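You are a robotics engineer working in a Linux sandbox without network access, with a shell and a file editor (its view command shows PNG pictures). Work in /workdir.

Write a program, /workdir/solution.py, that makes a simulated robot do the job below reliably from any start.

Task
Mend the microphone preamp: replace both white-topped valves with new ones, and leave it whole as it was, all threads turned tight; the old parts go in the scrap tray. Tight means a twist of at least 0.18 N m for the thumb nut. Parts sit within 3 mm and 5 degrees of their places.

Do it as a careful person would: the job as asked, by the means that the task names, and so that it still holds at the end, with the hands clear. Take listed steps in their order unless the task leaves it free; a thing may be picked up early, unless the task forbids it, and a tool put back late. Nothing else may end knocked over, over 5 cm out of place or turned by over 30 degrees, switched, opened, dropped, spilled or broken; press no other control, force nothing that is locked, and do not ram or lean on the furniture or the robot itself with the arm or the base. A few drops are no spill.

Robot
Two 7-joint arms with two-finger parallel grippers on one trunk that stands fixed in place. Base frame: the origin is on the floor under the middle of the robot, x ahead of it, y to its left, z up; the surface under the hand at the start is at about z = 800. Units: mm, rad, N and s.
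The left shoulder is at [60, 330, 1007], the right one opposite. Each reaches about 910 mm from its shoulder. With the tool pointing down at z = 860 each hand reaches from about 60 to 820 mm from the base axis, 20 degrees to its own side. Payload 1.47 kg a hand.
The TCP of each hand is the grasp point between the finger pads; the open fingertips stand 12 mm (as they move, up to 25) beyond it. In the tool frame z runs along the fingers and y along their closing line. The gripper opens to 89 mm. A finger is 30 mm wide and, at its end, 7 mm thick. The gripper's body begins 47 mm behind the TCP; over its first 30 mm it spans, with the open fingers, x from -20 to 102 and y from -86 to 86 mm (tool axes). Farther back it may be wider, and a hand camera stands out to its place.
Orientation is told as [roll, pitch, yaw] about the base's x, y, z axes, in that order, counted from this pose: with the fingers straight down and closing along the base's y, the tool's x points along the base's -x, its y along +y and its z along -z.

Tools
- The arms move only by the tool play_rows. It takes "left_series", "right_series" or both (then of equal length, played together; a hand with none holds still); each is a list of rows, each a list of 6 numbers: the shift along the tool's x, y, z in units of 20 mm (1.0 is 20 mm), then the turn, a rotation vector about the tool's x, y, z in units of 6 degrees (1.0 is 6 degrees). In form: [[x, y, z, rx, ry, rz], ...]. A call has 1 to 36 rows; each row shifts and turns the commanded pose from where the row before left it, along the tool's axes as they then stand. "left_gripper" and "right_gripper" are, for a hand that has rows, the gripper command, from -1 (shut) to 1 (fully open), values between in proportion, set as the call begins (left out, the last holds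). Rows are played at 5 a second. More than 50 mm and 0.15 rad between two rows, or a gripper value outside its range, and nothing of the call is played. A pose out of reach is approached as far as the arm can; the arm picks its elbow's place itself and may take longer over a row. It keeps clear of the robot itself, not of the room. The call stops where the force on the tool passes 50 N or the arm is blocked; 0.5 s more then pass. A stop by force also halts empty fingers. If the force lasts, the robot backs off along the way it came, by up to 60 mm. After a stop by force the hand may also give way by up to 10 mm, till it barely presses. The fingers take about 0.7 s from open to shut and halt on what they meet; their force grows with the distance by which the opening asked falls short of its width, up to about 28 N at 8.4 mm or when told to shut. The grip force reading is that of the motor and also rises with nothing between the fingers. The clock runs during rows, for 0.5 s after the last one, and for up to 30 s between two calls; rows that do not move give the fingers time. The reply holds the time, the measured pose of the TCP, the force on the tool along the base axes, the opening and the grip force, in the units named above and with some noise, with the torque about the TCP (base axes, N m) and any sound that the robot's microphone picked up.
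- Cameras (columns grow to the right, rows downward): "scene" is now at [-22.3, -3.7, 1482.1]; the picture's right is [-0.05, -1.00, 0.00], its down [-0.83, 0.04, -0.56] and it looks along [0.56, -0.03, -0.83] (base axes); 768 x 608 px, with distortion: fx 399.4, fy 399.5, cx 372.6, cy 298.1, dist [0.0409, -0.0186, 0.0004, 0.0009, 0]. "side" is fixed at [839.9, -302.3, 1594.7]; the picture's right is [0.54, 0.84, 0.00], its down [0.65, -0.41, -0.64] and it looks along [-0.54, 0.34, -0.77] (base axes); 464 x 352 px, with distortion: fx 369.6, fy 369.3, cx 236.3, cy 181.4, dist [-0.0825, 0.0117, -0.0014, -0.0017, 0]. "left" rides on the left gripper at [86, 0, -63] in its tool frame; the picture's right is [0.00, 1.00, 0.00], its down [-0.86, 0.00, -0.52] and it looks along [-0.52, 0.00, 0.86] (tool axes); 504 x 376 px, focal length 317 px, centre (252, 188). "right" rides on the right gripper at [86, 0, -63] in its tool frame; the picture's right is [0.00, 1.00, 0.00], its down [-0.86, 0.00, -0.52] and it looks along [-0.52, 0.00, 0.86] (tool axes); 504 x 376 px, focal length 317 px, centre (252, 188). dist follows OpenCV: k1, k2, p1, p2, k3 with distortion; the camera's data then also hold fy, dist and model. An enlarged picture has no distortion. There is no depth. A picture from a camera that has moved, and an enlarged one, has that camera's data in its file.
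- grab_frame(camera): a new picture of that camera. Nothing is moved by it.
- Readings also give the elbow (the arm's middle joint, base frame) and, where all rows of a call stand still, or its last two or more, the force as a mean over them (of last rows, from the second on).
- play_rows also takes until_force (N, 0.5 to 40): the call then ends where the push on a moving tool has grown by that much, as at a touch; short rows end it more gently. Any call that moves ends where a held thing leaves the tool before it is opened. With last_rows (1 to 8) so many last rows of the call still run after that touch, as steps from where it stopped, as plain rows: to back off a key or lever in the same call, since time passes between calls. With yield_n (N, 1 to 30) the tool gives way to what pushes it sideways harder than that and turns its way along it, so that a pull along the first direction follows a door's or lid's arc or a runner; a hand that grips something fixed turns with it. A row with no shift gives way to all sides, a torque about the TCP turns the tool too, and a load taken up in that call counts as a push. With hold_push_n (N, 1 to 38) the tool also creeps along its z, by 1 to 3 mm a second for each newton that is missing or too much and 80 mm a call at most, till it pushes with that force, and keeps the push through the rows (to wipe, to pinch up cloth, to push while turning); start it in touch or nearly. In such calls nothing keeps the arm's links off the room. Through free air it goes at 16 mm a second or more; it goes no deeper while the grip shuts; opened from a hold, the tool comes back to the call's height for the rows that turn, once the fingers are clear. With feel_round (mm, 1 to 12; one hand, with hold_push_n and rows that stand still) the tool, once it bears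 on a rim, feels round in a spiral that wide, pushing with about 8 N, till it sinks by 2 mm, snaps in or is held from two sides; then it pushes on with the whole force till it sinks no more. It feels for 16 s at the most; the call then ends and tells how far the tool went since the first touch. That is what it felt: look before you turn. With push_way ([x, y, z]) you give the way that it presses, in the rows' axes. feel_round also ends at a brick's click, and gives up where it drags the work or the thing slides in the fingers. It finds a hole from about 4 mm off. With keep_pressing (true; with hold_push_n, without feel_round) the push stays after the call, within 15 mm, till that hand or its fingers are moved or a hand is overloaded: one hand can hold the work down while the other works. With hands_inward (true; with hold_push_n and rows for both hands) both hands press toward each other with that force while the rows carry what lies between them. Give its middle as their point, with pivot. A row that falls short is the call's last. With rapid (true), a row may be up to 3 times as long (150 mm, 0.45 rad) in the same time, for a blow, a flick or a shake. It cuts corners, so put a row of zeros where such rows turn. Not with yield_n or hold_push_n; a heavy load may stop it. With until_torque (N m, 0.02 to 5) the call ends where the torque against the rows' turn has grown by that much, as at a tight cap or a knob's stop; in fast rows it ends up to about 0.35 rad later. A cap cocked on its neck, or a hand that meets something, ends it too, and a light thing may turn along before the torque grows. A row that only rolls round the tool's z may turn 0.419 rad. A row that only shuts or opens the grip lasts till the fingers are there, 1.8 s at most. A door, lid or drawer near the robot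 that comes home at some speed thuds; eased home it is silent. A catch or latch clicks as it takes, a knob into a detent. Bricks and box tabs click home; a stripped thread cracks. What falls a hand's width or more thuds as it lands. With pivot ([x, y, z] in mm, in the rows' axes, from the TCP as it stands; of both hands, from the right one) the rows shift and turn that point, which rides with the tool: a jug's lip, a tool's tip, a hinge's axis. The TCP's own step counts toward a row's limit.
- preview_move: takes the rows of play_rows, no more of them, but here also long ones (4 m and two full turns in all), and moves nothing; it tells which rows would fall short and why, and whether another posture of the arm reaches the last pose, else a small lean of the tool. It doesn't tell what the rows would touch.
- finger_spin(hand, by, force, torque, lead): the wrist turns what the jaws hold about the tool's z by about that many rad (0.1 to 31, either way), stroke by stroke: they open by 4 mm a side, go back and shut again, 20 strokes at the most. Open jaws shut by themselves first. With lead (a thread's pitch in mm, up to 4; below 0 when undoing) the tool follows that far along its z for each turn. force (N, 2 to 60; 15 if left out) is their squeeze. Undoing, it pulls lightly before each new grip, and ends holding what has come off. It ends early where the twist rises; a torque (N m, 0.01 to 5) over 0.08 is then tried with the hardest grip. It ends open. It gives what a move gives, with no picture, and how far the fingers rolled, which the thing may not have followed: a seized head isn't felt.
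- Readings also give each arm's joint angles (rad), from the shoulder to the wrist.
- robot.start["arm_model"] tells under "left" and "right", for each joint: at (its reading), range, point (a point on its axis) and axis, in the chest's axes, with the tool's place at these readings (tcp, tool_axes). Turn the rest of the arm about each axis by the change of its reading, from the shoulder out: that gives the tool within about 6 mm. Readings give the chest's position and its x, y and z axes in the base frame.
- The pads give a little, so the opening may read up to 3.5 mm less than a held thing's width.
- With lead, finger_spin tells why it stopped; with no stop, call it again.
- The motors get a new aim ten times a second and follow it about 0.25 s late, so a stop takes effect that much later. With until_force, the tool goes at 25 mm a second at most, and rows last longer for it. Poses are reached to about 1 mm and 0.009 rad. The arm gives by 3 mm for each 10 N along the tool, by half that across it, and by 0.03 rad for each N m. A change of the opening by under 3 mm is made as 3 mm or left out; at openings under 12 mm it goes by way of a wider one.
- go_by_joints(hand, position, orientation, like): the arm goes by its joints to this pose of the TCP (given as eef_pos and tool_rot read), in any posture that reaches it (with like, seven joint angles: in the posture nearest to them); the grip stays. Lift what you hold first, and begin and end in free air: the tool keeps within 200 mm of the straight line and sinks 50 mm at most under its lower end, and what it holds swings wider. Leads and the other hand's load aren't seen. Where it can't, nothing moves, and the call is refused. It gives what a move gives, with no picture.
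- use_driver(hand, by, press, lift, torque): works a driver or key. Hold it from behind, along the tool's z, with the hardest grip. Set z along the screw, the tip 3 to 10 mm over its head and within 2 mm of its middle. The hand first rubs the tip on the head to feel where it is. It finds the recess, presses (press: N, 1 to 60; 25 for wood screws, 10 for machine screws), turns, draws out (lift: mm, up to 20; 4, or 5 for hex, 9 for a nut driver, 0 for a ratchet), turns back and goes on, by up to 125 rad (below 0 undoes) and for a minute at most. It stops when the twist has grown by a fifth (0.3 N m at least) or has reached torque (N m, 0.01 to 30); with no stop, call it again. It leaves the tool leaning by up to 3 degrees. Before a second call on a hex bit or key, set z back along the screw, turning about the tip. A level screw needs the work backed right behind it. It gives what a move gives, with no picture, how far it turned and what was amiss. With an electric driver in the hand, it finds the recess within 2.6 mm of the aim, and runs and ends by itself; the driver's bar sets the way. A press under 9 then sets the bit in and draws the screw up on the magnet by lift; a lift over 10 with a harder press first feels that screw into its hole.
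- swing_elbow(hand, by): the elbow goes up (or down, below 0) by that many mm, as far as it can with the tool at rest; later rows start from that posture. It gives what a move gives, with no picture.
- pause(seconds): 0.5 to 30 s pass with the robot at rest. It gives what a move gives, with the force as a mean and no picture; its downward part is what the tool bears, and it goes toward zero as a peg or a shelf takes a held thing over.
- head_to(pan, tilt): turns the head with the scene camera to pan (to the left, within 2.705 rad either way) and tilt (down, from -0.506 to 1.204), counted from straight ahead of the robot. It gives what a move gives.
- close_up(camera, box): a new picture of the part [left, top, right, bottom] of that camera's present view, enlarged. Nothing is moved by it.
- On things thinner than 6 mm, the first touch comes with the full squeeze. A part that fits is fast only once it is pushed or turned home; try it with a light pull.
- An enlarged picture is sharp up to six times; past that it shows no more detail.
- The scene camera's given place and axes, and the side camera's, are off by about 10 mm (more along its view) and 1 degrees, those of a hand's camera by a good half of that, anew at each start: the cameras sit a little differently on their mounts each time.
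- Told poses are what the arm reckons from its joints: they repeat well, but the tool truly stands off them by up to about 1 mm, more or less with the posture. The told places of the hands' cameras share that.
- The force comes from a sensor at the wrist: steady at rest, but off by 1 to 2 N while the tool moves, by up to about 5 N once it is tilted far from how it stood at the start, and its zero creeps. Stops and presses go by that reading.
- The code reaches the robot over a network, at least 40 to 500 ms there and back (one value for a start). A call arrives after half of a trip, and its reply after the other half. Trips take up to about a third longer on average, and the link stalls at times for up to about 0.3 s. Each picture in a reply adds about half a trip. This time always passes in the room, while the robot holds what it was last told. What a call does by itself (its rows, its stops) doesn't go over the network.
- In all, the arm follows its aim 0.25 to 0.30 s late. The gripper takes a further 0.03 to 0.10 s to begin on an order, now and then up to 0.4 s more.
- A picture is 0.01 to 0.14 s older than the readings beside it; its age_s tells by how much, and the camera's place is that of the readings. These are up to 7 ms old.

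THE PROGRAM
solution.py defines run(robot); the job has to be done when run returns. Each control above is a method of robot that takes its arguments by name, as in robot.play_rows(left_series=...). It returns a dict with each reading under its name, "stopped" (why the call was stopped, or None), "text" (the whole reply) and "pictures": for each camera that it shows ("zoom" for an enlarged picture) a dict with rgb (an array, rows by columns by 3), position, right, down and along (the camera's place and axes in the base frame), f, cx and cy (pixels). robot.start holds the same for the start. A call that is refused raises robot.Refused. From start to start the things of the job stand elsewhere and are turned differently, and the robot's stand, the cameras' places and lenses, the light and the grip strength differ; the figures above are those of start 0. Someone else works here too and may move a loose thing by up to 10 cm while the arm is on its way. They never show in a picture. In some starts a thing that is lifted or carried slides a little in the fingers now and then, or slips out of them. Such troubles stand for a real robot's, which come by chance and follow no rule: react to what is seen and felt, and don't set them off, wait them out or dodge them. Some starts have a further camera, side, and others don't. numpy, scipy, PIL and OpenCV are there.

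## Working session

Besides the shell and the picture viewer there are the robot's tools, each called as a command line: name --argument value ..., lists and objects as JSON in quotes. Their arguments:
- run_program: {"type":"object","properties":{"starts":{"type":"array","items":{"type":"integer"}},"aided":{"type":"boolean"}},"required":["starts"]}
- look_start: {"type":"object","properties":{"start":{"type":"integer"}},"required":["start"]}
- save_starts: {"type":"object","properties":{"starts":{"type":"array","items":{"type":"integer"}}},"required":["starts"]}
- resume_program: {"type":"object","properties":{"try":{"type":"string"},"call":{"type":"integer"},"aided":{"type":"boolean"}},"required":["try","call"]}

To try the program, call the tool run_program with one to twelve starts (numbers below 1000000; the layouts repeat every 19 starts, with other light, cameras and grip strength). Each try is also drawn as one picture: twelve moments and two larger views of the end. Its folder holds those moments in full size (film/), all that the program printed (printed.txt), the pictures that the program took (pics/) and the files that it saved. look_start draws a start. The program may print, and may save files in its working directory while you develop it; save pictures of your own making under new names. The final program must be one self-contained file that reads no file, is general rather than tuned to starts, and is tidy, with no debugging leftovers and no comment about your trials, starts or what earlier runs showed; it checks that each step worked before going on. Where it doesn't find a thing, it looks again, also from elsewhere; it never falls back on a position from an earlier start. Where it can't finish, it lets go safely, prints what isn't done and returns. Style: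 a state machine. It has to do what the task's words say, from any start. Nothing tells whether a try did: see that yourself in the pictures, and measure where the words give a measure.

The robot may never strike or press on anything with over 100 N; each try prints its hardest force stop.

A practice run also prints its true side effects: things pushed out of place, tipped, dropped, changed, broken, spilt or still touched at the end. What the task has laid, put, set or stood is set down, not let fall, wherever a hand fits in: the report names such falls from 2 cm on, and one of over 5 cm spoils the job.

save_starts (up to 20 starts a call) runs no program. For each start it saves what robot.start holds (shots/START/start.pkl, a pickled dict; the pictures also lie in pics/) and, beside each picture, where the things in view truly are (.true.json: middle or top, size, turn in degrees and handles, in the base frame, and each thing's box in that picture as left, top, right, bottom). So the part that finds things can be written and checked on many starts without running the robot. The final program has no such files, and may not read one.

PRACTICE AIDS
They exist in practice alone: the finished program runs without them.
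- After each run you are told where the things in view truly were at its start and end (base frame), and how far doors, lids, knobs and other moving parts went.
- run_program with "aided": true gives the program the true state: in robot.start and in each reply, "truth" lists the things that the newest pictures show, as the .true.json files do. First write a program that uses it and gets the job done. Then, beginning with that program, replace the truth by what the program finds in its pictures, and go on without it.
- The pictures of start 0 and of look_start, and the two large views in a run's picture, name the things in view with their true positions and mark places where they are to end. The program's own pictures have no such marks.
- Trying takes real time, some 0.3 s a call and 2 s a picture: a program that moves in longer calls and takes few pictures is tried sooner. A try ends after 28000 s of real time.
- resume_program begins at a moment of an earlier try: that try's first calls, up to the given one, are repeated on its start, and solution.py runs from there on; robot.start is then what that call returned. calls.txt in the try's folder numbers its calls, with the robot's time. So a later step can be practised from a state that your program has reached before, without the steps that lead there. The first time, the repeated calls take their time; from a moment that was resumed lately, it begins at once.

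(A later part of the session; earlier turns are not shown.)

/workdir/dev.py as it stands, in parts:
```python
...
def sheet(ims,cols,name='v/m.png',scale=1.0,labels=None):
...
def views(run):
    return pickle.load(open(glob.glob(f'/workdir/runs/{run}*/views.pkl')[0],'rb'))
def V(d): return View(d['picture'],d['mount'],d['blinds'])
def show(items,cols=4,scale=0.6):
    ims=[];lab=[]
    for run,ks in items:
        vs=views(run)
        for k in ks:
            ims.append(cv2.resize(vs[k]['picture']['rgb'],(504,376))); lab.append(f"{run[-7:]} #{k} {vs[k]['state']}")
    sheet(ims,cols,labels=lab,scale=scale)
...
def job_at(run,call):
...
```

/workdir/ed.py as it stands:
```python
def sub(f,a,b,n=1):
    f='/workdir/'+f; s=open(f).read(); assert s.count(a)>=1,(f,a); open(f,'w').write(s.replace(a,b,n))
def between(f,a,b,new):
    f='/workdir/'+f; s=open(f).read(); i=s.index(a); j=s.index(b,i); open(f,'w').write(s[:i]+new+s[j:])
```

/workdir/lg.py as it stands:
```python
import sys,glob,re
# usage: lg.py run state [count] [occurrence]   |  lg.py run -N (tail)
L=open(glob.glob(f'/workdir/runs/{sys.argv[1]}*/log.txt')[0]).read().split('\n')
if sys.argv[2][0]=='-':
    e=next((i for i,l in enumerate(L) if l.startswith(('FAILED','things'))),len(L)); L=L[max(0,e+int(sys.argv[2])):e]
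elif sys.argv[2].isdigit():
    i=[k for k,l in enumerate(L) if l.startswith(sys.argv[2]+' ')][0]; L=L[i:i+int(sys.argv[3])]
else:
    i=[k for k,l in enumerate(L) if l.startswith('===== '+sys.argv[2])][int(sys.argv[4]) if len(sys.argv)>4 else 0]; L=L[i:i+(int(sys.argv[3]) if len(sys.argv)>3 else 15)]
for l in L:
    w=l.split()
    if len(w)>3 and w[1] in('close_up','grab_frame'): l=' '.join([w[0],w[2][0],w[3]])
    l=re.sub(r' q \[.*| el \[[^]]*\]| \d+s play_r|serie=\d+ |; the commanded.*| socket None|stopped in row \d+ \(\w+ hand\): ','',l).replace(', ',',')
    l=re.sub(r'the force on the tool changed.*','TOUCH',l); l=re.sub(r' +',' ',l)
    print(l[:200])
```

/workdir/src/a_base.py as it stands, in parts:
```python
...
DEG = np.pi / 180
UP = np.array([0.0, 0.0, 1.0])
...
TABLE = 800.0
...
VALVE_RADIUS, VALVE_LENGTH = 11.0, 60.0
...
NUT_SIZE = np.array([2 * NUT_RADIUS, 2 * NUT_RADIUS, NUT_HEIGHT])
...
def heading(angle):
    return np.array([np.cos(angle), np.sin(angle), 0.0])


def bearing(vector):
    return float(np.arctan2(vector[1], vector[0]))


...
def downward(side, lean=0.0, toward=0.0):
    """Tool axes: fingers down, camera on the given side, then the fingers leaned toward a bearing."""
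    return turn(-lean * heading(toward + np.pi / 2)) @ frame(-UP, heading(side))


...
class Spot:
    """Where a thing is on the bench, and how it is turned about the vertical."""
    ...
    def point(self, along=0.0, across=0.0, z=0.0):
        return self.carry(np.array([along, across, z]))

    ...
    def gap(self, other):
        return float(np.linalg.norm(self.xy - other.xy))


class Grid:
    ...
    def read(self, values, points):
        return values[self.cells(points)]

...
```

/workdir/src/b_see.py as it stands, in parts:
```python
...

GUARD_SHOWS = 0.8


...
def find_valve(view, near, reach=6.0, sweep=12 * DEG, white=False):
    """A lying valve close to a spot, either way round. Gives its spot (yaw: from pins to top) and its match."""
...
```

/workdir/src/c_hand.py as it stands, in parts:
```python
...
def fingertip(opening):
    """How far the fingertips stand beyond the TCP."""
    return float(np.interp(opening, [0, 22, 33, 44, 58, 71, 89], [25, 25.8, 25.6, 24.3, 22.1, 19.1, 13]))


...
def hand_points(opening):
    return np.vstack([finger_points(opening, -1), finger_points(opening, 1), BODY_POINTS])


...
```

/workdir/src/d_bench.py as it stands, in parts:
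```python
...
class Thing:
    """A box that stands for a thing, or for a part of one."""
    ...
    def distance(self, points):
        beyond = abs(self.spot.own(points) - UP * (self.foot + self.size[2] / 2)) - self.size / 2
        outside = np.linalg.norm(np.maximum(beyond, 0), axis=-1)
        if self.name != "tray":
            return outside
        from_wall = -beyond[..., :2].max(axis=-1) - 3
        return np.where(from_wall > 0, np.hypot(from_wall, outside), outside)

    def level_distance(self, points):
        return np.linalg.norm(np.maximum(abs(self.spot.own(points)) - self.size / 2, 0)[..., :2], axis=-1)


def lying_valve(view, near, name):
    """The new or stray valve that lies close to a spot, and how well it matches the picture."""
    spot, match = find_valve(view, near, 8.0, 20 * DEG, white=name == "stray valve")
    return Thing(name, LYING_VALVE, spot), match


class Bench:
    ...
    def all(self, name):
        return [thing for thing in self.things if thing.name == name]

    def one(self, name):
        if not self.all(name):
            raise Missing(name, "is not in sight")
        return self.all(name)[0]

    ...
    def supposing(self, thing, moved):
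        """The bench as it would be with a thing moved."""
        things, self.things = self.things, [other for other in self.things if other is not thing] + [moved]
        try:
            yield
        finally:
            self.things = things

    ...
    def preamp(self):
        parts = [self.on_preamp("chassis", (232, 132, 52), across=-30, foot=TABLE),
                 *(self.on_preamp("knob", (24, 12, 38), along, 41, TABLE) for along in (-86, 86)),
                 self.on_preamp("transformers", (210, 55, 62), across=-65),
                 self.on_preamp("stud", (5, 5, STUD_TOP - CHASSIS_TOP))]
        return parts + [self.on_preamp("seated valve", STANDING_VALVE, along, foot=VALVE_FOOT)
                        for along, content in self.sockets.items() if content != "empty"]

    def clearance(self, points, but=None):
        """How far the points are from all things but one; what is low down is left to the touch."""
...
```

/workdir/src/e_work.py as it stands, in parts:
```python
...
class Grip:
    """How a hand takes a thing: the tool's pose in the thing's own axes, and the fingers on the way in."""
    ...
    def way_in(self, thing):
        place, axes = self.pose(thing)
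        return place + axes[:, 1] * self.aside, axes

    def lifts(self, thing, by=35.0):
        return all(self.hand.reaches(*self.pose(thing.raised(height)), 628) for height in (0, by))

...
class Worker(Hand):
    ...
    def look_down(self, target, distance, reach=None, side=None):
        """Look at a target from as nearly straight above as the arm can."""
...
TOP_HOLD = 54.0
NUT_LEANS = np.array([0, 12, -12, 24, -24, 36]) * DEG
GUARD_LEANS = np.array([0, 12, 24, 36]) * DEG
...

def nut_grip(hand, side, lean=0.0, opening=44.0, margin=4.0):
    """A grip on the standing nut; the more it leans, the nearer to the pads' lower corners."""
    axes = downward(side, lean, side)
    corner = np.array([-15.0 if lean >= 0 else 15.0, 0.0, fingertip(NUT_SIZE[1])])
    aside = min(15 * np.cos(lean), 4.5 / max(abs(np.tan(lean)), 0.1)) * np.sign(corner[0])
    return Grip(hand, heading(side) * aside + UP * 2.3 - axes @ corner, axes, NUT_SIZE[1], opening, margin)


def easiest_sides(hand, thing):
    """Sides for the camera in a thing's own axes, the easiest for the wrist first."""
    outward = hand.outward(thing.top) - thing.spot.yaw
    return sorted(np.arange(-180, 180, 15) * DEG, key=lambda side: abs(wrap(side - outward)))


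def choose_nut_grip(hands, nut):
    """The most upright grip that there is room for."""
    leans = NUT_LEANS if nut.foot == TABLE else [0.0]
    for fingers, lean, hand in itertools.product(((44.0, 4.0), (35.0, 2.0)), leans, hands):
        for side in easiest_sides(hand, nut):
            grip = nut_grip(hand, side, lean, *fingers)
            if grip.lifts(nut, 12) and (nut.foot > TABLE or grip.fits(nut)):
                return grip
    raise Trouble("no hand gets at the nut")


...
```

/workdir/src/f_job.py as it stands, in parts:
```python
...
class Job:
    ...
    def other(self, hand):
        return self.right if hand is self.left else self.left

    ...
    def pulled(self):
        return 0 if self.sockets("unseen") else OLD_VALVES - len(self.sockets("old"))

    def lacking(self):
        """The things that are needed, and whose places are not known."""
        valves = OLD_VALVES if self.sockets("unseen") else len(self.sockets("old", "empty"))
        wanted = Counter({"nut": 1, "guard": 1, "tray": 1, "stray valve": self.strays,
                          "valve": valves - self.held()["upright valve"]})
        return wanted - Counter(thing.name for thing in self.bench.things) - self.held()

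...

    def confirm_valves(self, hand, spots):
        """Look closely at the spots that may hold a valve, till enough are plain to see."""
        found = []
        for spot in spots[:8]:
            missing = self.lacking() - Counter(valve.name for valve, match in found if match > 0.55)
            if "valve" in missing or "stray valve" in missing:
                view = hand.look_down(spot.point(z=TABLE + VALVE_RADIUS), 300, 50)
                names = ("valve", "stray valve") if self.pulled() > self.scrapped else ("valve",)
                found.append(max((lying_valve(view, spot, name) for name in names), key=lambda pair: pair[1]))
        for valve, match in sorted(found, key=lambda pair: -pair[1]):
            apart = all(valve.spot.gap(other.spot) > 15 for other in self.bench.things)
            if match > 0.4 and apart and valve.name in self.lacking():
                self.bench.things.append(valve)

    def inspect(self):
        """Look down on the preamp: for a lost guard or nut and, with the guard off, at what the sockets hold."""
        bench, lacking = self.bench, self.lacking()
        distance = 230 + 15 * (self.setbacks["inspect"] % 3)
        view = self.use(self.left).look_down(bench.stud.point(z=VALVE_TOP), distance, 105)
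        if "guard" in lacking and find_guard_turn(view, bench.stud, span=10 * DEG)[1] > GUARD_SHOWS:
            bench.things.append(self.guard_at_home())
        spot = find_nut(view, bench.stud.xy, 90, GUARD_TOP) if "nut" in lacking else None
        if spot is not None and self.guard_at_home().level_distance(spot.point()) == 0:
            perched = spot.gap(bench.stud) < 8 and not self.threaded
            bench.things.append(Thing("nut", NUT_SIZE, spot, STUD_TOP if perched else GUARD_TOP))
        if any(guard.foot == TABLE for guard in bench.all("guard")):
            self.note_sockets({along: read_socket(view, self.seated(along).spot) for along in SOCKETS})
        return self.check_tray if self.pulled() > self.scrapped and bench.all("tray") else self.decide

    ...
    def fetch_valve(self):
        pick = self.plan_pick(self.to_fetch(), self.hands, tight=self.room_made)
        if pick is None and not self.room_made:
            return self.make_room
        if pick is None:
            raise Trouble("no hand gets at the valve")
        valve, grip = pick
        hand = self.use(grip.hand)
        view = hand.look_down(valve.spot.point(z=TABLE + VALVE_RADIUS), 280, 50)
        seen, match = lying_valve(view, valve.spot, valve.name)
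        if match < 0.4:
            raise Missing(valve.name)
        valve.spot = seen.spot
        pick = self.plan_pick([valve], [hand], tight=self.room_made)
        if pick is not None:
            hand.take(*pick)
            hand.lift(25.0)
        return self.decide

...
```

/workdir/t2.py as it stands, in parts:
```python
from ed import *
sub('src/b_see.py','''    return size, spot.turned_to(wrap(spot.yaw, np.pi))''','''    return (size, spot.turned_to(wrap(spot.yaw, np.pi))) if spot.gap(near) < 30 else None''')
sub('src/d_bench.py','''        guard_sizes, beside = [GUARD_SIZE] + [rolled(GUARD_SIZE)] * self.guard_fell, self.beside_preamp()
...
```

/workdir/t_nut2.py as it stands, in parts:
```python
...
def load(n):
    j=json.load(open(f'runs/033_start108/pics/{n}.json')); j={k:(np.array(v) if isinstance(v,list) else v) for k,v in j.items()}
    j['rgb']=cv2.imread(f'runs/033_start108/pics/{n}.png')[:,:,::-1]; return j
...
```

View /workdir/runs/039_start120/film.png

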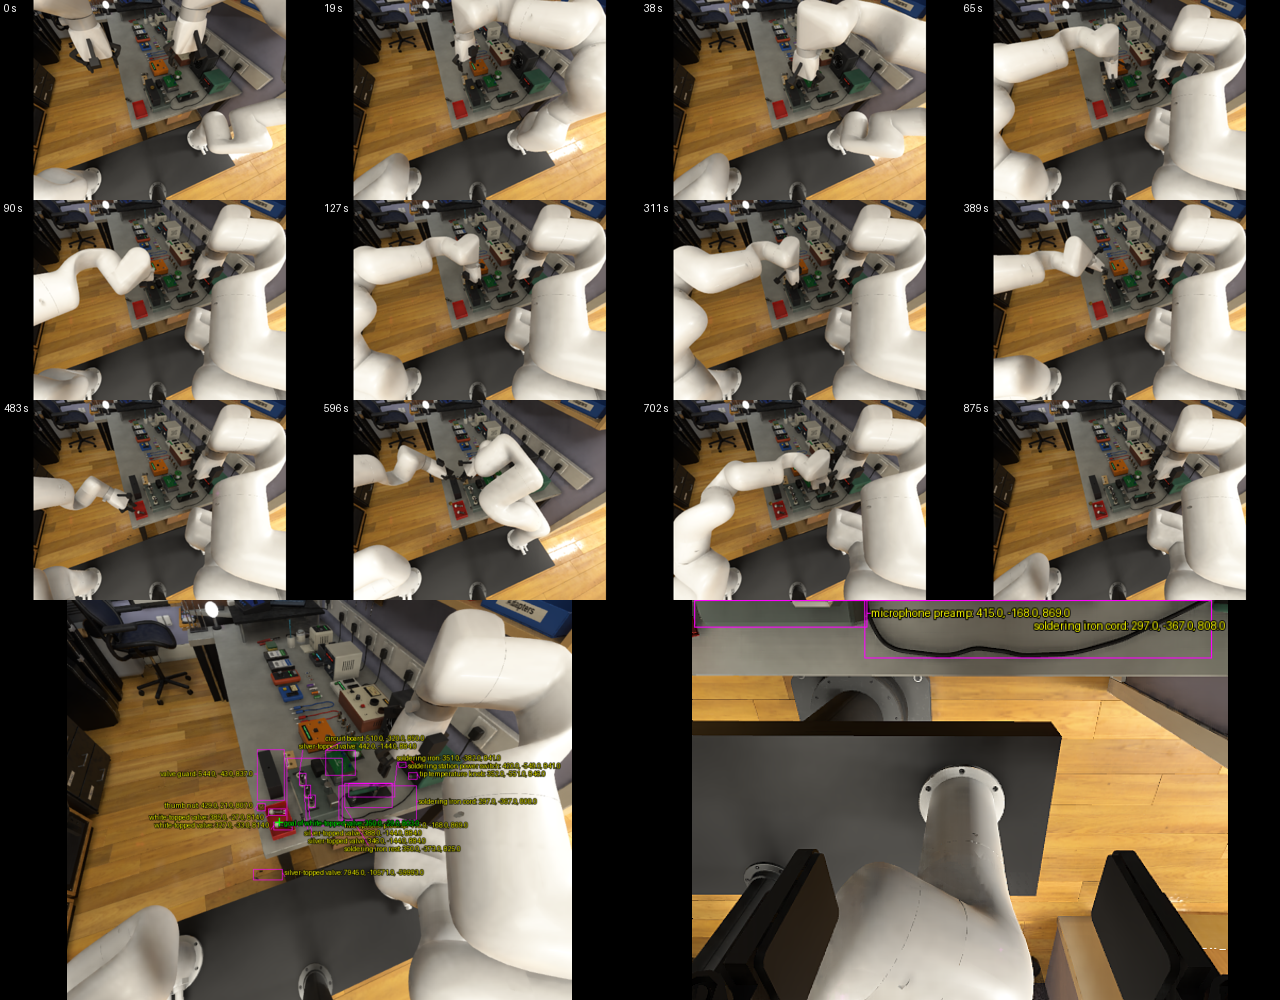

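```bash
cd /workdir && sed -n '/stow_nut/,/fetch_guard/p' runs/039_start120/log.txt | grep -v "play_r.*gripp=1.0" | cut -c1-260 | sed 's/microppre[^ ]* valvegua[^ ]* //; s/el \[[^]]*\]//; s/q \[.*//' | head -24
cat > t_match.py <<'E'
from dev import *
rows=[]; ims=[]; lab=[]
for f in sorted(glob.glob('runs/0[23][0-9]_*/views.pkl')):
    if not any(k in f for k in ('028_','039_','034_')): continue
    for k,d in enumerate(pickle.load(open(f,'rb'))):
        if d['target'] is None or d['state'] not in ('survey','fetch_valve') or not d.get('truth'): continue
        T=[t for t in d['truth'] if 'silver' in t['name'] and np.linalg.norm(np.array(t['centre'])-d['target'])<15]
        v=V(d)
        best=max((find_valve(v,Spot(*d['target'][:2],y),8.0,20*DEG) for y in ([T[0]['yaw']*DEG] if T else np.arange(0,180,40)*DEG)),key=lambda p:p[1])
        rows.append((bool(T),best[1]))
        if not T: ims.append(cv2.resize(d['picture']['rgb'],(252,188))); lab.append(f"{f[5:17]} {k} {best[1]:.2f}")
R=np.array(rows); print('true',np.sort(R[R[:,0]>0,1])[:12],(R[:,0]>0).sum()); print('false',np.sort(R[R[:,0]==0,1])[::-1])
sheet(ims[:24],6,labels=lab[:24])
E
time python t_match.py
```

```text
===== stow_nut call 84 uuuu
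85 318s play_r l serie=4 [447.3, -104.1, 968.9] w 26.8 F [-0.1, 0.0, -0.3]     
INJECT
86 319s play_r l serie=4 gripp=-0.26 [463.3, -83.6, 959.7] w 32.8 F [0.1, 0.0, 0.1]   heard: crash, thud, thud  
87 321s play_r l serie=4 gripp=-1.0 [463.3, -83.6, 959.7] w 0.0 F [0.1, 0.1, 0.2]     
TROUBLE the nut slipped from the fingers
===== recover call 87 uuuu
88 323s play_r l serie=3 gripp=-0.24 [463.3, -83.6, 959.6] w 34.0 F [0.0, 0.2, 0.3]     
89 324s play_r l serie=5 [463.1, -83.1, 1010.0] w 34.0 F [0.1, 0.1, 0.3]     
===== inspect call 89 uuuu
94 close_up left #23 silverval[7945,-10571,-59993]y172.0t73 silverval[442,-144,884]y-180.0t0 silverval[686,-158,810]y-18.0t90 silverval[346,-144,884]y-180.0t0 thumbnut[429,21,807]y68.0t180 white-
===== survey call 94 uuuu
97 grab_frame left #24 silverval[7945,-10571,-59993]y172.0t73 silverval[442,-144,884]y-180.0t0 silverval[686,-158,810]y-18.0t90 silverval[346,-144,884]y-180.0t0 thumbnut[429,21,807]y68.0t180 whit
100 grab_frame left #25 silverval[7945,-10571,-59993]y172.0t73 silverval[442,-144,884]y-180.0t0 silverval[686,-158,810]y-18.0t90 silverval[346,-144,884]y-180.0t0 thumbnut[429,21,807]y68.0t180 whi
103 grab_frame left #26 silverval[7945,-10571,-59993]y172.0t73 silverval[442,-144,884]y-180.0t0 silverval[686,-158,810]y-18.0t90 silverval[346,-144,884]y-180.0t0 thumbnut[429,21,807]y68.0t180 whi
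106 grab_frame left #27 silverval[7945,-10571,-59993]y172.0t73 silverval[442,-144,884]y-180.0t0 silverval[686,-158,810]y-18.0t90 silverval[346,-144,884]y-180.0t0 thumbnut[429,21,807]y68.0t180 whi
108 grab_frame left #28 silverval[7945,-10571,-59993]y172.0t73 silverval[442,-144,884]y-180.0t0 silverval[686,-158,810]y-18.0t90 silverval[346,-144,884]y-180.0t0 thumbnut[429,21,807]y68.0t180 whi
111 close_up left #29 silverval[7945,-10571,-59993]y172.0t73 silverval[442,-144,884]y-180.0t0 silverval[686,-158,810]y-18.0t90 silverval[346,-144,884]y-180.0t0 thumbnut[429,21,807]y68.0t180 white
114 close_up left #30 silverval[7945,-10571,-59993]y172.0t73 silverval[442,-144,884]y-180.0t0 silverval[686,-158,810]y-18.0t90 silverval[346,-144,884]y-180.0t0 thumbnut[429,21,807]y68.0t180 white
116 close_up left #31 silverval[7945,-10571,-59993]y172.0t73 silverval[442,-144,884]y-180.0t0 silverval[686,-158,810]y-18.0t90 silverval[346,-144,884]y-180.0t0 thumbnut[429,21,807]y68.0t180 white
119 close_up left #32 silverval[7945,-10571,-59993]y172.0t73 silverval[442,-144,884]y-180.0t0 silverval[686,-158,810]y-18.0t90 silverval[346,-144,884]y-180.0t0 thumbnut[429,21,807]y68.0t180 white
122 close_up left #33 silverval[7945,-10571,-59993]y172.0t73 silverval[442,-144,884]y-180.0t0 silverval[686,-158,810]y-18.0t90 silverval[346,-144,884]y-180.0t0 thumbnut[429,21,807]y68.0t180 white
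125 close_up left #34 silverval[7945,-10571,-59993]y172.0t73 silverval[442,-144,884]y-180.0t0 silverval[686,-158,810]y-18.0t90 silverval[346,-144,884]y-180.0t0 thumbnut[429,21,807]y68.0t180 white
129 close_up left #35 silverval[7945,-10571,-59993]y172.0t73 silverval[442,-144,884]y-180.0t0 silverval[686,-158,810]y-18.0t90 silverval[346,-144,884]y-180.0t0 thumbnut[429,21,807]y68.0t180 white
true [0.35 0.35 0.39 0.39 0.4  0.41 0.41 0.42 0.42 0.43 0.43 0.44] 110
false [0.48 0.46 0.45 0.45 0.45 0.44 0.43 0.43 0.43 0.42 0.41 0.39 0.36 0.35 0.35 0.33 0.33 0.33 0.33 0.3 ]
real	0m33.827s
user	0m32.819s
sys	0m0.796s
```

View /workdir/v/m.png

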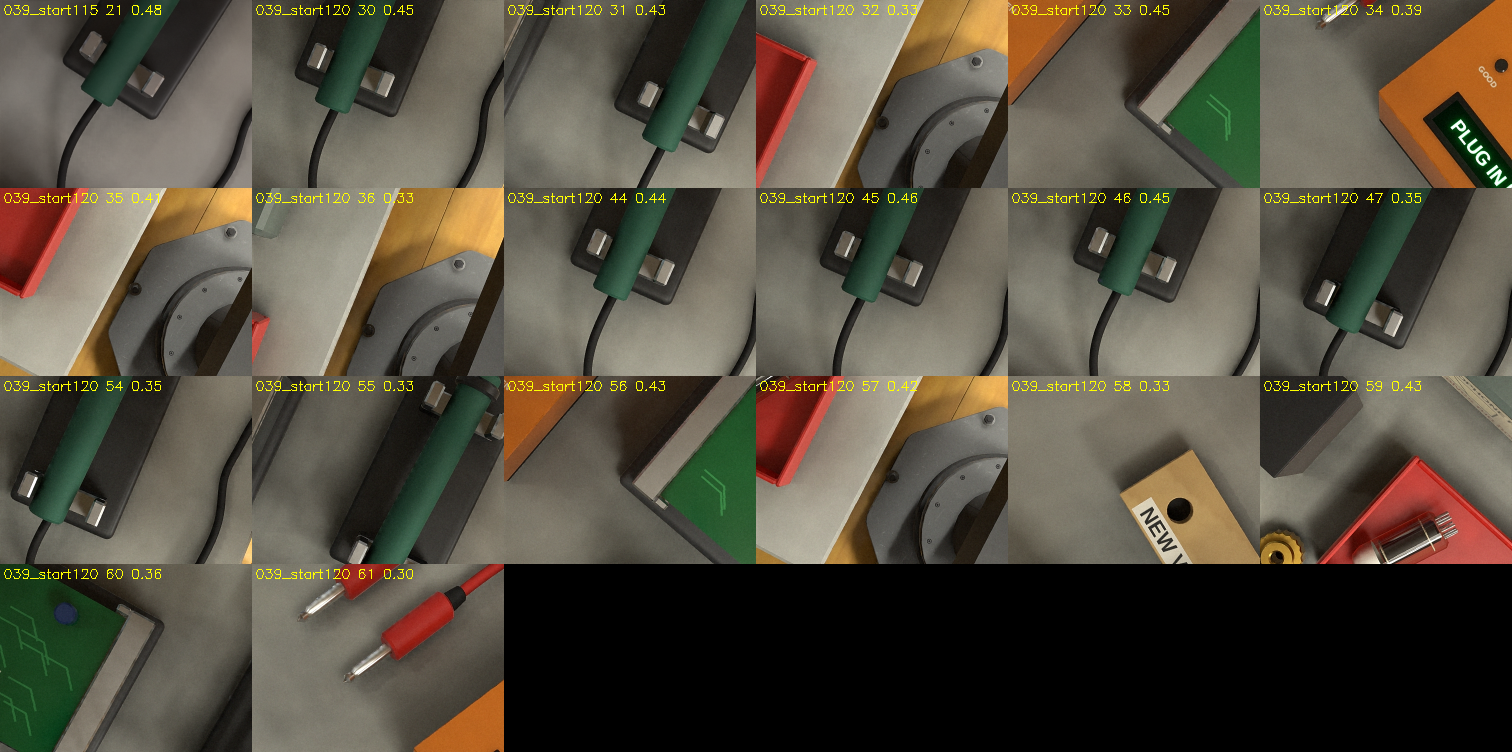

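```bash
cd /workdir && cat > t_match.py <<'E'
from dev import *
rows=[]
for f in sorted(glob.glob('runs/0[123][0-9]_*/views.pkl')):
    if int(f[5:8])<20: continue
    for k,d in enumerate(pickle.load(open(f,'rb'))):
        if d['target'] is None or d['state'] not in ('survey','fetch_valve') or not d.get('truth'): continue
        T=[t for t in d['truth'] if 'topped' in t['name'] and np.linalg.norm(np.array(t['centre'])-d['target'])<15]
        v=V(d); white=bool(T) and 'white' in T[0]['name']
        best=max((find_valve(v,Spot(*d['target'][:2],y),8.0 if not T else 5.0,20*DEG,white) for y in np.arange(0,180,45)*DEG),key=lambda p:p[1])
        rows.append((f,k,bool(T),best[1],best[0].x,best[0].y,best[0].yaw,white))
pickle.dump(rows,open('matches.pkl','wb'))
print('true',np.sort([r[3] for r in rows if r[2]])[:25],sum(r[2] for r in rows)); print('false',np.sort([r[3] for r in rows if not r[2]])[::-1])
low=sorted([r for r in rows if r[2]],key=lambda r:r[3])[:6]+sorted([r for r in rows if not r[2]],key=lambda r:-r[3])[:6]
sheet([cv2.resize(pickle.load(open(r[0],'rb'))[r[1]]['picture']['rgb'],(252,188)) for r in low],6,labels=[f"{r[0][5:17]} {r[1]} {r[3]:.2f}" for r in low])
E
time python t_match.py; python lg.py 039_start114 -14 | cut -c1-200; grep -o "thumbnut[^ ]*" runs/039_start114/log.txt | tail -1; for s in 112 113 115 116 117 118 119 121; do echo $s $(grep -c "===== turn_nut" runs/039_start$s/log.txt) $(grep -o "thumbnut[^ ]*" runs/039_start$s/log.txt | uniq | tr '\n' ' '); done
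```

```text
true [0.35 0.46 0.47 0.57 0.57 0.57 0.58 0.59 0.59 0.59 0.6  0.6  0.6  0.61 0.63 0.63 0.63 0.64 0.64 0.65 0.65 0.65 0.66 0.66 0.66] 240
false [0.46 0.45 0.45 0.45 0.44 0.44 0.43 0.42 0.42 0.42 0.41 0.39 0.37 0.36 0.35 0.33 0.33 0.33 0.32 0.3  0.27]
===== fetch_nut call 410 ssss
TROUBLE no hand gets at the nut
===== recover call 410 ssss
===== fetch_nut call 410 ssss
TROUBLE no hand gets at the nut
===== recover call 410 ssss
===== fetch_nut call 410 ssss
TROUBLE no hand gets at the nut
===== give_up call 410 ssss
===== finish call 410 ssss
411 l gripp=1.0 [599.4,149.2,1067.8] w 88.5 F [-0.6,-0.2,1.2] 
412 l gripp=1.0 [393.4,316.6,1088.0] w 88.5 F [-0.7,-0.2,1.3] 
413 l gripp=1.0 [290.7,400.9,1098.6] w 88.5 F [-0.2,-0.2,1.8] 
414 913s go_by_ l [290.5,401.3,1098.2] w 88.5 F [-0.3,-0.1,1.5] 
thumbnut[518,-74,807]y-44.0t0
112 0 thumbnut[401,12,934]y178.0t0 thumbnut[631,41,807]y-15.0t0 thumbnut[574,36,807]y-18.0t0 thumbnut[544,-13,807]y-17.0t0
113 0 thumbnut[525,-102,934]y-176.0t0 thumbnut[369,-97,807]y-105.0t0 thumbnut[369,-95,807]y-108.0t0 thumbnut[368,-94,807]y-101.0t0
115 1 thumbnut[515,-94,934]y180.0t0 thumbnut[550,-88,934]y167.0t180 thumbnut[705,-155,807]y149.0t0
116 0 thumbnut[538,-4,934]y177.0t0 thumbnut[352,-41,807]y-71.0t0 thumbnut[349,-39,807]y-68.0t0
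117 1 thumbnut[488,-42,934]y-174.0t0 thumbnut[656,-12,807]y42.0t0 thumbnut[608,50,807]y-84.0t0 thumbnut[607,50,807]y-86.0t0
118 0 thumbnut[409,-34,934]y179.0t0 thumbnut[409,-33,940]y-119.0t0 thumbnut[621,-12,807]y-104.0t0
119 0 thumbnut[374,61,934]y178.0t0 thumbnut[632,138,807]y141.0t0 thumbnut[542,112,807]y136.0t0
121 0 thumbnut[515,-94,934]y180.0t0 thumbnut[729,-17,807]y-165.0t0 thumbnut[682,-30,807]y-167.0t0
real	1m17.020s
user	1m16.339s
sys	0m0.713s
```

View /workdir/v/m.png

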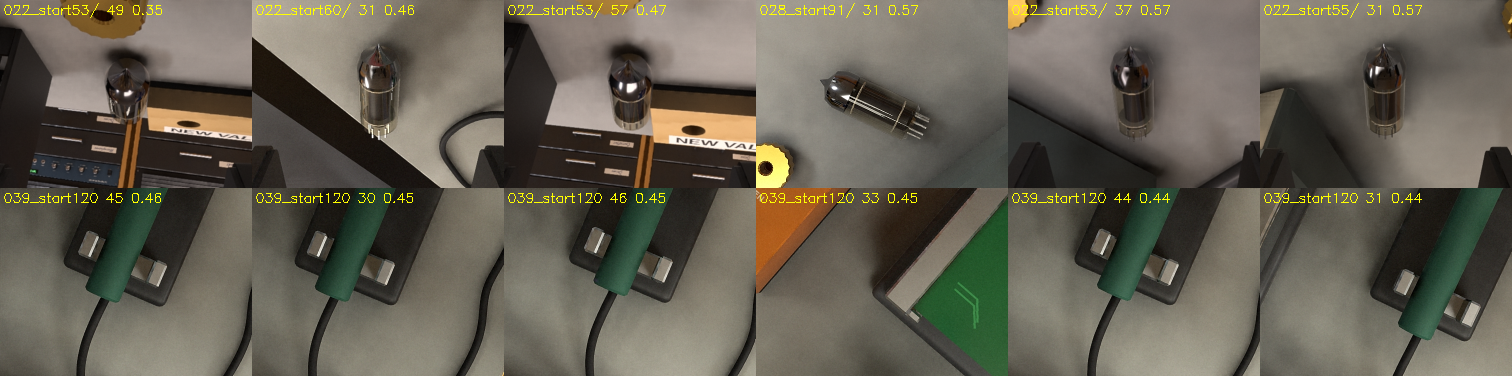

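```bash
cd /workdir && cat > t_114.py <<'E'
from dev import *
j=job_at('039_start114',410); b=j.bench; nut=b.one('nut'); print(nut, b.stud, [(t.name,t.spot) for t in b.things])
for hand in j.hands:
  for lean in NUT_LEANS:
    best=[]
    for side in np.arange(-180,180,15)*DEG:
        g=nut_grip(hand,side,lean,35.0,2.0); place,axes=g.way_in(nut); P=hand_points(35)@axes.T+place
        d={t.name:round(float(t.distance(P).min()),1) for t in b.preamp()+b.things if t is not nut}
        best.append((round(float(b.clearance(P,nut)),1),round(side/DEG),g.lifts(nut,12),min(d,key=d.get),min(d.values())))
    print(hand.name,round(lean/DEG),sorted(best,reverse=True)[:3])
vs=views('039_start114'); show([('039_start114',range(len(vs)-6,len(vs)))],3,1.0)
E
python t_114.py
```

```text
Thing(name='nut', size=array([27., 27., 15.]), spot=Spot(x=np.float64(518.6947487947858), y=np.float64(-75.13428642776732), yaw=0.0), foot=800.0) Spot(x=np.float64(387.4267593588853), y=np.float64(-45.2116741318721), yaw=np.float64(0.0034906585039908844)) [('guard', Spot(x=np.float64(387.4267593588853), y=np.float64(-45.2116741318721), yaw=np.float64(0.0034906585039908844))), ('tray', Spot(x=np.float64(355.03914939073786), y=np.float64(68.49296390999179), yaw=np.float64(0.003063436458116575))), ('holder', Spot(x=np.float64(595.1735709410436), y=np.float64(-32.10931659658882), yaw=np.float64(-0.03090160025122546))), ('nut', Spot(x=np.float64(518.6947487947858), y=np.float64(-75.13428642776732), yaw=0.0))]
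left 0 [(0.0, 165, True, 'chassis', 0.0), (0.0, 150, False, 'chassis', 0.0), (0.0, 135, False, 'chassis', 0.0)]
left 12 [(0.0, 165, False, 'chassis', 0.0), (0.0, 150, False, 'chassis', 0.0), (0.0, 135, False, 'chassis', 0.0)]
left -12 [(0.0, 165, True, 'chassis', 0.0), (0.0, 150, False, 'chassis', 0.0), (0.0, 135, False, 'chassis', 0.0)]
left 24 [(0.0, 165, False, 'chassis', 0.0), (0.0, 150, False, 'chassis', 0.0), (0.0, 135, False, 'chassis', 0.0)]
left -24 [(0.0, 165, True, 'chassis', 0.0), (0.0, 150, False, 'chassis', 0.0), (0.0, 135, False, 'chassis', 0.0)]
left 36 [(0.0, 165, False, 'chassis', 0.0), (0.0, 150, False, 'chassis', 0.0), (0.0, 135, False, 'chassis', 0.0)]
right 0 [(0.0, 165, True, 'chassis', 0.0), (0.0, 150, True, 'chassis', 0.0), (0.0, 135, True, 'chassis', 0.0)]
right 12 [(0.0, 165, True, 'chassis', 0.0), (0.0, 150, True, 'chassis', 0.0), (0.0, 135, True, 'chassis', 0.0)]
right -12 [(0.0, 165, True, 'chassis', 0.0), (0.0, 150, True, 'chassis', 0.0), (0.0, 135, True, 'chassis', 0.0)]
right 24 [(0.0, 165, True, 'chassis', 0.0), (0.0, 150, True, 'chassis', 0.0), (0.0, 135, True, 'chassis', 0.0)]
right -24 [(0.0, 165, True, 'chassis', 0.0), (0.0, 150, True, 'chassis', 0.0), (0.0, 135, True, 'chassis', 0.0)]
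right 36 [(0.0, 165, True, 'chassis', 0.0), (0.0, 150, True, 'chassis', 0.0), (0.0, 135, True, 'chassis', 0.0)]
```

View /workdir/v/m.png

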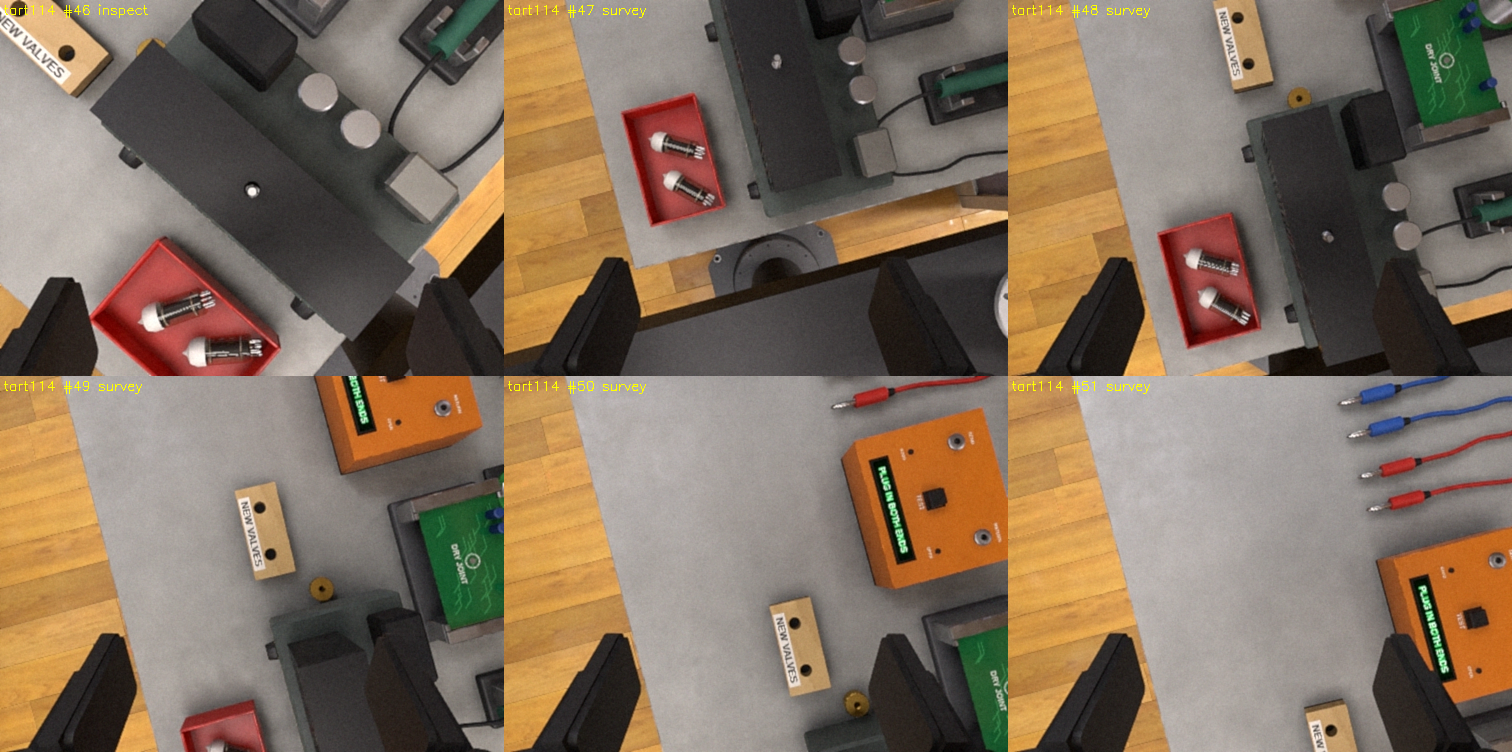

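```bash
cd /workdir && python - <<'E'
from ed import *
between('src/e_work.py','def nut_grip(','def easiest_sides','''def nut_grip(hand, side, lean=0.0, opening=44.0, margin=4.0, shift=0.0):
    """A grip on the standing nut; the more it leans, the nearer to the pads' lower corners, less the shift."""
    axes = downward(side, lean, side)
    corner = np.array([-15.0 if lean >= 0 else 15.0, 0.0, fingertip(NUT_SIZE[1])])
    aside = (min(15 * np.cos(lean), 4.5 / max(abs(np.tan(lean)), 0.1)) + shift) * np.sign(corner[0])
    return Grip(hand, heading(side) * aside + UP * 2.3 - axes @ corner, axes, NUT_SIZE[1], opening, margin)


''')
sub('src/e_work.py','itertools.product(((44.0, 4.0), (35.0, 2.0)), leans, hands)','itertools.product(((44, 4, 0), (35, 2, 0), (35, 2, 6)), leans, hands)')
sub('src/e_work.py','NUT_LEANS = np.array([0, 12, -12, 24, -24, 36]) * DEG','NUT_LEANS = np.array([0, 12, -12, 18, -18, 24, -24, 36]) * DEG')
sub('src/b_see.py','GUARD_SHOWS = 0.8\n','GUARD_SHOWS, VALVE_SHOWS = 0.8, 0.52\n')
between('src/f_job.py','    def confirm_valves','    def inspect','''    def confirm_valves(self, hand, spots):
        """Look closely at the spots that may hold a valve, till none is lacking."""
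        names = ("valve", "stray valve") if self.pulled() > self.scrapped else ("valve",)
        for spot in spots[:8]:
            if any(name in self.lacking() for name in names):
                view = hand.look_down(spot.point(z=TABLE + VALVE_RADIUS), 300, 50)
                valve, match = max((lying_valve(view, spot, name) for name in names), key=lambda pair: pair[1])
                apart = all(valve.spot.gap(other.spot) > 15 for other in self.bench.things)
                if match > VALVE_SHOWS and apart and valve.name in self.lacking():
                    self.bench.things.append(valve)

''')
sub('src/f_job.py','        if match < 0.4:\n','        if match < VALVE_SHOWS - 0.05:\n')
E
cat > t_114.py <<'E'
from dev import *
j=job_at('039_start114',410); b=j.bench; nut=b.one('nut')
g=choose_nut_grip(j.hands,nut); print(g.hand.name,g.lean/DEG,g.place,g.opening,bearing(g.axes[:,0])/DEG,g.axes[2,0])
# share of free places round the preamp at which some grip fits
rng=np.random.default_rng(0); ok=n=0; bad=[]
while n<150:
    s=Spot(*(b.stud.xy+rng.uniform([-100,-110],[260,130]))); t=Thing('nut',NUT_SIZE,s)
    d=min(float(o.level_distance(s.point())) for o in b.preamp()+b.things if o is not nut)
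    if d<13.5 or d>30 or b.grid.read(b.from_clutter,s.point())<14: continue
    with b.supposing(nut,t):
        n+=1
        try: choose_nut_grip(j.hands,t); ok+=1
        except Trouble: bad.append(np.round(s.xy-b.stud.xy))
print(ok,n,np.array(bad).tolist())
E
time python t_114.py; for s in 115 117; do python lg.py 039_start$s turn_nut_over 48 | cut -c1-110 | grep -v "gripp=1.0"; done
```

```text
left 12.000000000000016 [11.35 -0.   30.57] 35 7.837872986212571e-17 -0.20791169081775931
124 150 [[8.0, 51.0], [49.0, 66.0], [-1.0, 59.0], [-49.0, 51.0], [47.0, -110.0], [-50.0, 59.0], [-37.0, 52.0], [-18.0, 57.0], [56.0, 73.0], [-58.0, 51.0], [-30.0, 55.0], [-0.0, 59.0], [136.0, -107.0], [24.0, 56.0], [-20.0, 59.0], [40.0, 52.0], [21.0, 50.0], [128.0, -108.0], [45.0, 55.0], [1.0, 53.0], [126.0, -106.0], [59.0, 61.0], [138.0, -87.0], [52.0, 73.0], [33.0, 55.0], [144.0, -97.0]]
===== turn_nut_over call 101 uuuu
102 l gripp=-0.48 [548.6,-87.6,977.9] w 22.9 F [0.0,-0.1,-0.4] 
103 l [548.6,-87.7,977.8] w 22.9 F [-0.2,-0.2,-0.3] 
104 l force=4.0 [548.4,-87.7,965.1] w 22.9 F [-0.2,0.1,-0.1] 
105 l force=2.5 [548.6,-87.8,963.2] w 22.9 F [-0.2,0.3,0.4] TOUCH
106 l force=2.5 [548.3,-87.7,963.2] w 22.9 F [-0.1,0.3,0.3] TOUCH
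107 l gripp=-1.0 [548.3,-87.8,963.4] w 17.7 F [-0.2,-0.2,0.2] 
108 l force=8.0 [548.4,-87.4,983.1] w 17.7 F [0.1,0.2,-0.9] 
109 l [537.3,-67.8,987.1] w 17.7 F [0.1,-0.2,-0.9] 
110 l [520.5,-39.6,993.6] w 17.7 F [0.0,-1.6,-1.0] 
111 l [505.4,-15.1,997.4] w 17.7 F [0.2,-1.7,-0.8] 
112 l [500.2,-4.8,999.9] w 17.7 F [-0.3,-1.7,-1.2] 
113 l [500.2,-4.7,1000.0] w 17.7 F [-0.3,-1.7,-1.2] 
114 l [499.9,-5.8,999.8] w 17.7 F [0.0,-1.5,-1.3] 
115 r gripp=-0.01 [297.3,-293.4,1078.0] w 44.4 F [0.0,-0.8,0.4] 
116 397s swing_ r by=-39.41 [297.3,-293.1,1078.0] w 44.4 F [0.1,-0.4,0.3] 
117 r gripp=-0.01 [375.3,-240.8,1047.2] w 44.4 F [0.1,-0.4,0.5] 
118 400s swing_ r by=-46.62 [375.3,-241.1,1047.3] w 44.4 F [0.1,-0.6,0.5] 
119 r gripp=-0.01 [455.9,-190.0,1017.7] w 44.4 F [0.3,-0.5,0.7] 
120 404s swing_ r by=-62.49 [456.0,-189.7,1017.7] w 44.4 F [0.6,0.1,0.4] 
121 r gripp=-0.01 [500.7,-160.7,1000.0] w 44.4 F [0.7,-0.3,0.8] 
122 r [500.5,-106.3,999.9] w 44.4 F [0.9,-0.3,0.7] 
123 r [501.3,-104.2,1000.2] w 44.4 F [0.6,-0.2,0.7] 
124 r force=4.0 [501.4,-59.4,1000.3] w 44.4 F [0.9,-0.4,0.7] 
125 r gripp=-1.0 [500.9,-59.2,1000.4] w 26.7 F [-1.7,-0.1,1.1] 
126 l gripp=-0.2 [499.6,-5.2,999.8] w 35.1 F [0.1,-1.5,-1.0] 
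127 l [499.8,64.5,1000.0] w 35.1 F [-0.2,-1.7,-0.9] 
===== stow_nut call 127 uuuu
133 429s go_by_ l [291.0,399.8,1100.5] w 88.4 F [-0.3,0.2,-0.4] 
134 r [546.4,-79.6,989.3] w 26.7 F [0.5,-0.5,0.6] 
135 r [599.0,-104.4,977.0] w 26.7 F [0.2,-0.4,0.5] 
136 r [652.4,-128.9,963.5] w 26.7 F [-0.5,-0.5,0.5] 
137 442s swing_ r by=51.38 [652.4,-128.6,963.8] w 26.7 F [0.0,-0.7,0.3] 
138 r [704.8,-154.7,952.3] w 26.7 F [-0.2,-0.5,0.5] 
139 445s swing_ r by=22.66 [704.6,-154.5,952.5] w 26.7 F [-0.1,-0.5,0.5] 
140 r [705.2,-154.5,851.9] w 26.7 F [-0.4,-0.6,0.4] 
141 r [705.2,-154.5,852.0] w 26.7 F [-0.4,-0.7,0.4] 
142 r force=2.5 [705.1,-154.8,832.9] w 26.7 F [-0.1,-1.0,0.6] TOUCH
143 r force=2.5 [705.1,-154.8,832.9] w 26.7 F [0.1,-1.1,0.7] TOUCH
144 r gripp=-0.01 [705.2,-154.8,832.9] w 44.1 F [-0.2,-1.1,0.3] 
145 r [705.4,-154.5,872.9] w 44.1 F [-0.4,-0.7,0.3] 
===== fetch_guard call 145 uuuu
146 r gripp=0.48 [625.5,-131.2,972.9] w 66.1 F [-0.4,-0.4,0.3] 
===== turn_nut_over call 383 ssss
384 r gripp=-0.48 [681.2,-41.3,849.9] w 22.8 F [0.4,-0.6,0.3] 
385 r [681.3,-41.3,850.3] w 22.8 F [0.5,-0.5,0.3] 
386 r [681.3,-41.3,850.2] w 22.8 F [0.5,-0.6,0.2] 
387 r force=4.0 [681.2,-41.7,838.0] w 22.8 F [0.4,-0.6,0.4] 
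388 r force=2.5 [681.1,-41.6,836.0] w 22.8 F [0.3,-0.9,1.1] TOUCH
389 r force=2.5 [681.0,-41.5,836.0] w 22.8 F [0.2,-0.6,1.1] TOUCH
390 r gripp=-1.0 [681.0,-41.6,836.1] w 18.0 F [0.4,-0.5,0.6] 
391 r force=8.0 [680.6,-41.5,855.9] w 18.0 F [0.4,-0.5,-0.1] 
392 r [655.0,-37.5,910.4] w 18.0 F [0.3,-0.2,-1.1] 
393 r [626.4,-33.2,971.3] w 18.0 F [1.0,-0.6,-0.4] 
394 1130s swing_ r by=-30.89 [626.3,-34.1,972.0] w 18.0 F [0.4,-0.3,-0.7] 
395 r [566.1,-21.5,982.8] w 18.0 F [0.9,-0.2,-0.5] 
396 1133s swing_ r by=-38.55 [567.1,-22.0,983.7] w 18.0 F [0.8,0.2,-1.0] 
397 r [506.3,-12.1,995.4] w 18.0 F [1.0,0.5,-0.8] 
398 r [487.2,-9.2,1000.2] w 18.0 F [1.4,0.2,-1.1] 
399 r [487.2,-9.2,1000.2] w 18.0 F [1.4,0.2,-1.0] 
400 r [486.8,-9.5,1000.0] w 18.0 F [1.4,0.0,-0.8] 
401 l gripp=-0.01 [319.7,357.4,1086.0] w 44.0 F [-0.4,-0.2,0.1] 
402 l gripp=-0.01 [368.1,296.5,1061.6] w 44.0 F [-0.4,0.0,0.3] 
403 l gripp=-0.01 [415.7,235.6,1036.5] w 44.0 F [-0.5,-0.1,0.1] 
404 l gripp=-0.01 [463.5,174.3,1011.7] w 44.0 F [-0.5,0.0,0.0] 
405 l gripp=-0.01 [487.4,144.3,999.8] w 44.0 F [-0.6,0.0,0.3] 
406 l [487.1,89.1,999.6] w 44.0 F [-0.6,0.1,0.3] 
407 l [488.1,89.1,1000.6] w 44.0 F [-0.7,-0.1,0.2] 
408 l force=4.0 [487.8,43.4,1000.7] w 44.0 F [-0.5,-0.1,0.2] 
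409 l gripp=-1.0 [487.4,43.6,1000.7] w 26.8 F [-2.6,0.2,0.7] 
410 r gripp=-0.2 [486.2,-9.6,999.9] w 35.6 F [1.3,0.3,-0.4] 
411 r [486.8,-80.1,999.5] w 35.6 F [1.1,0.0,-0.2] 
===== stow_nut call 411 ssss
415 1168s swing_ r by=65.33 [273.1,-272.1,1085.5] w 88.4 F [0.6,-0.6,0.2] 
417 1172s go_by_ r [239.2,-301.1,1099.8] w 88.4 F [0.7,-0.7,0.0] 
418 l [527.5,44.9,964.3] w 26.8 F [-0.7,-0.2,0.2] 
419 l [588.3,48.1,910.6] w 26.8 F [-0.3,-0.4,0.5] 
420 l [607.2,49.1,852.0] w 26.8 F [-0.3,-0.4,-0.2] 
421 l [607.3,49.0,852.0] w 26.8 F [-0.3,-0.4,-0.2] 
422 l force=2.5 [607.5,48.7,832.4] w 26.8 F [-0.2,-0.5,0.3] TOUCH
423 l force=2.5 [607.4,48.7,832.4] w 26.8 F [-0.1,-0.4,0.4] TOUCH
424 l gripp=-0.01 [607.4,48.7,832.4] w 43.6 F [-0.1,-0.5,-0.1] 
425 l [607.7,48.9,872.2] w 43.6 F [-0.3,-0.4,0.0] 
===== fetch_nut call 425 ssss
426 l gripp=0.57 [607.8,49.1,942.0] w 69.6 F [-0.2,-0.6,-0.2] 
427 l gripp=0.57 [608.4,50.5,942.2] w 69.6 F [-0.3,-0.4,-0.2] 
428 l gripp=0.57 [608.1,50.2,889.2] w 69.6 F [-0.3,-0.4,-0.2] 
real	1m38.549s
user	1m38.019s
sys	0m0.066s
```

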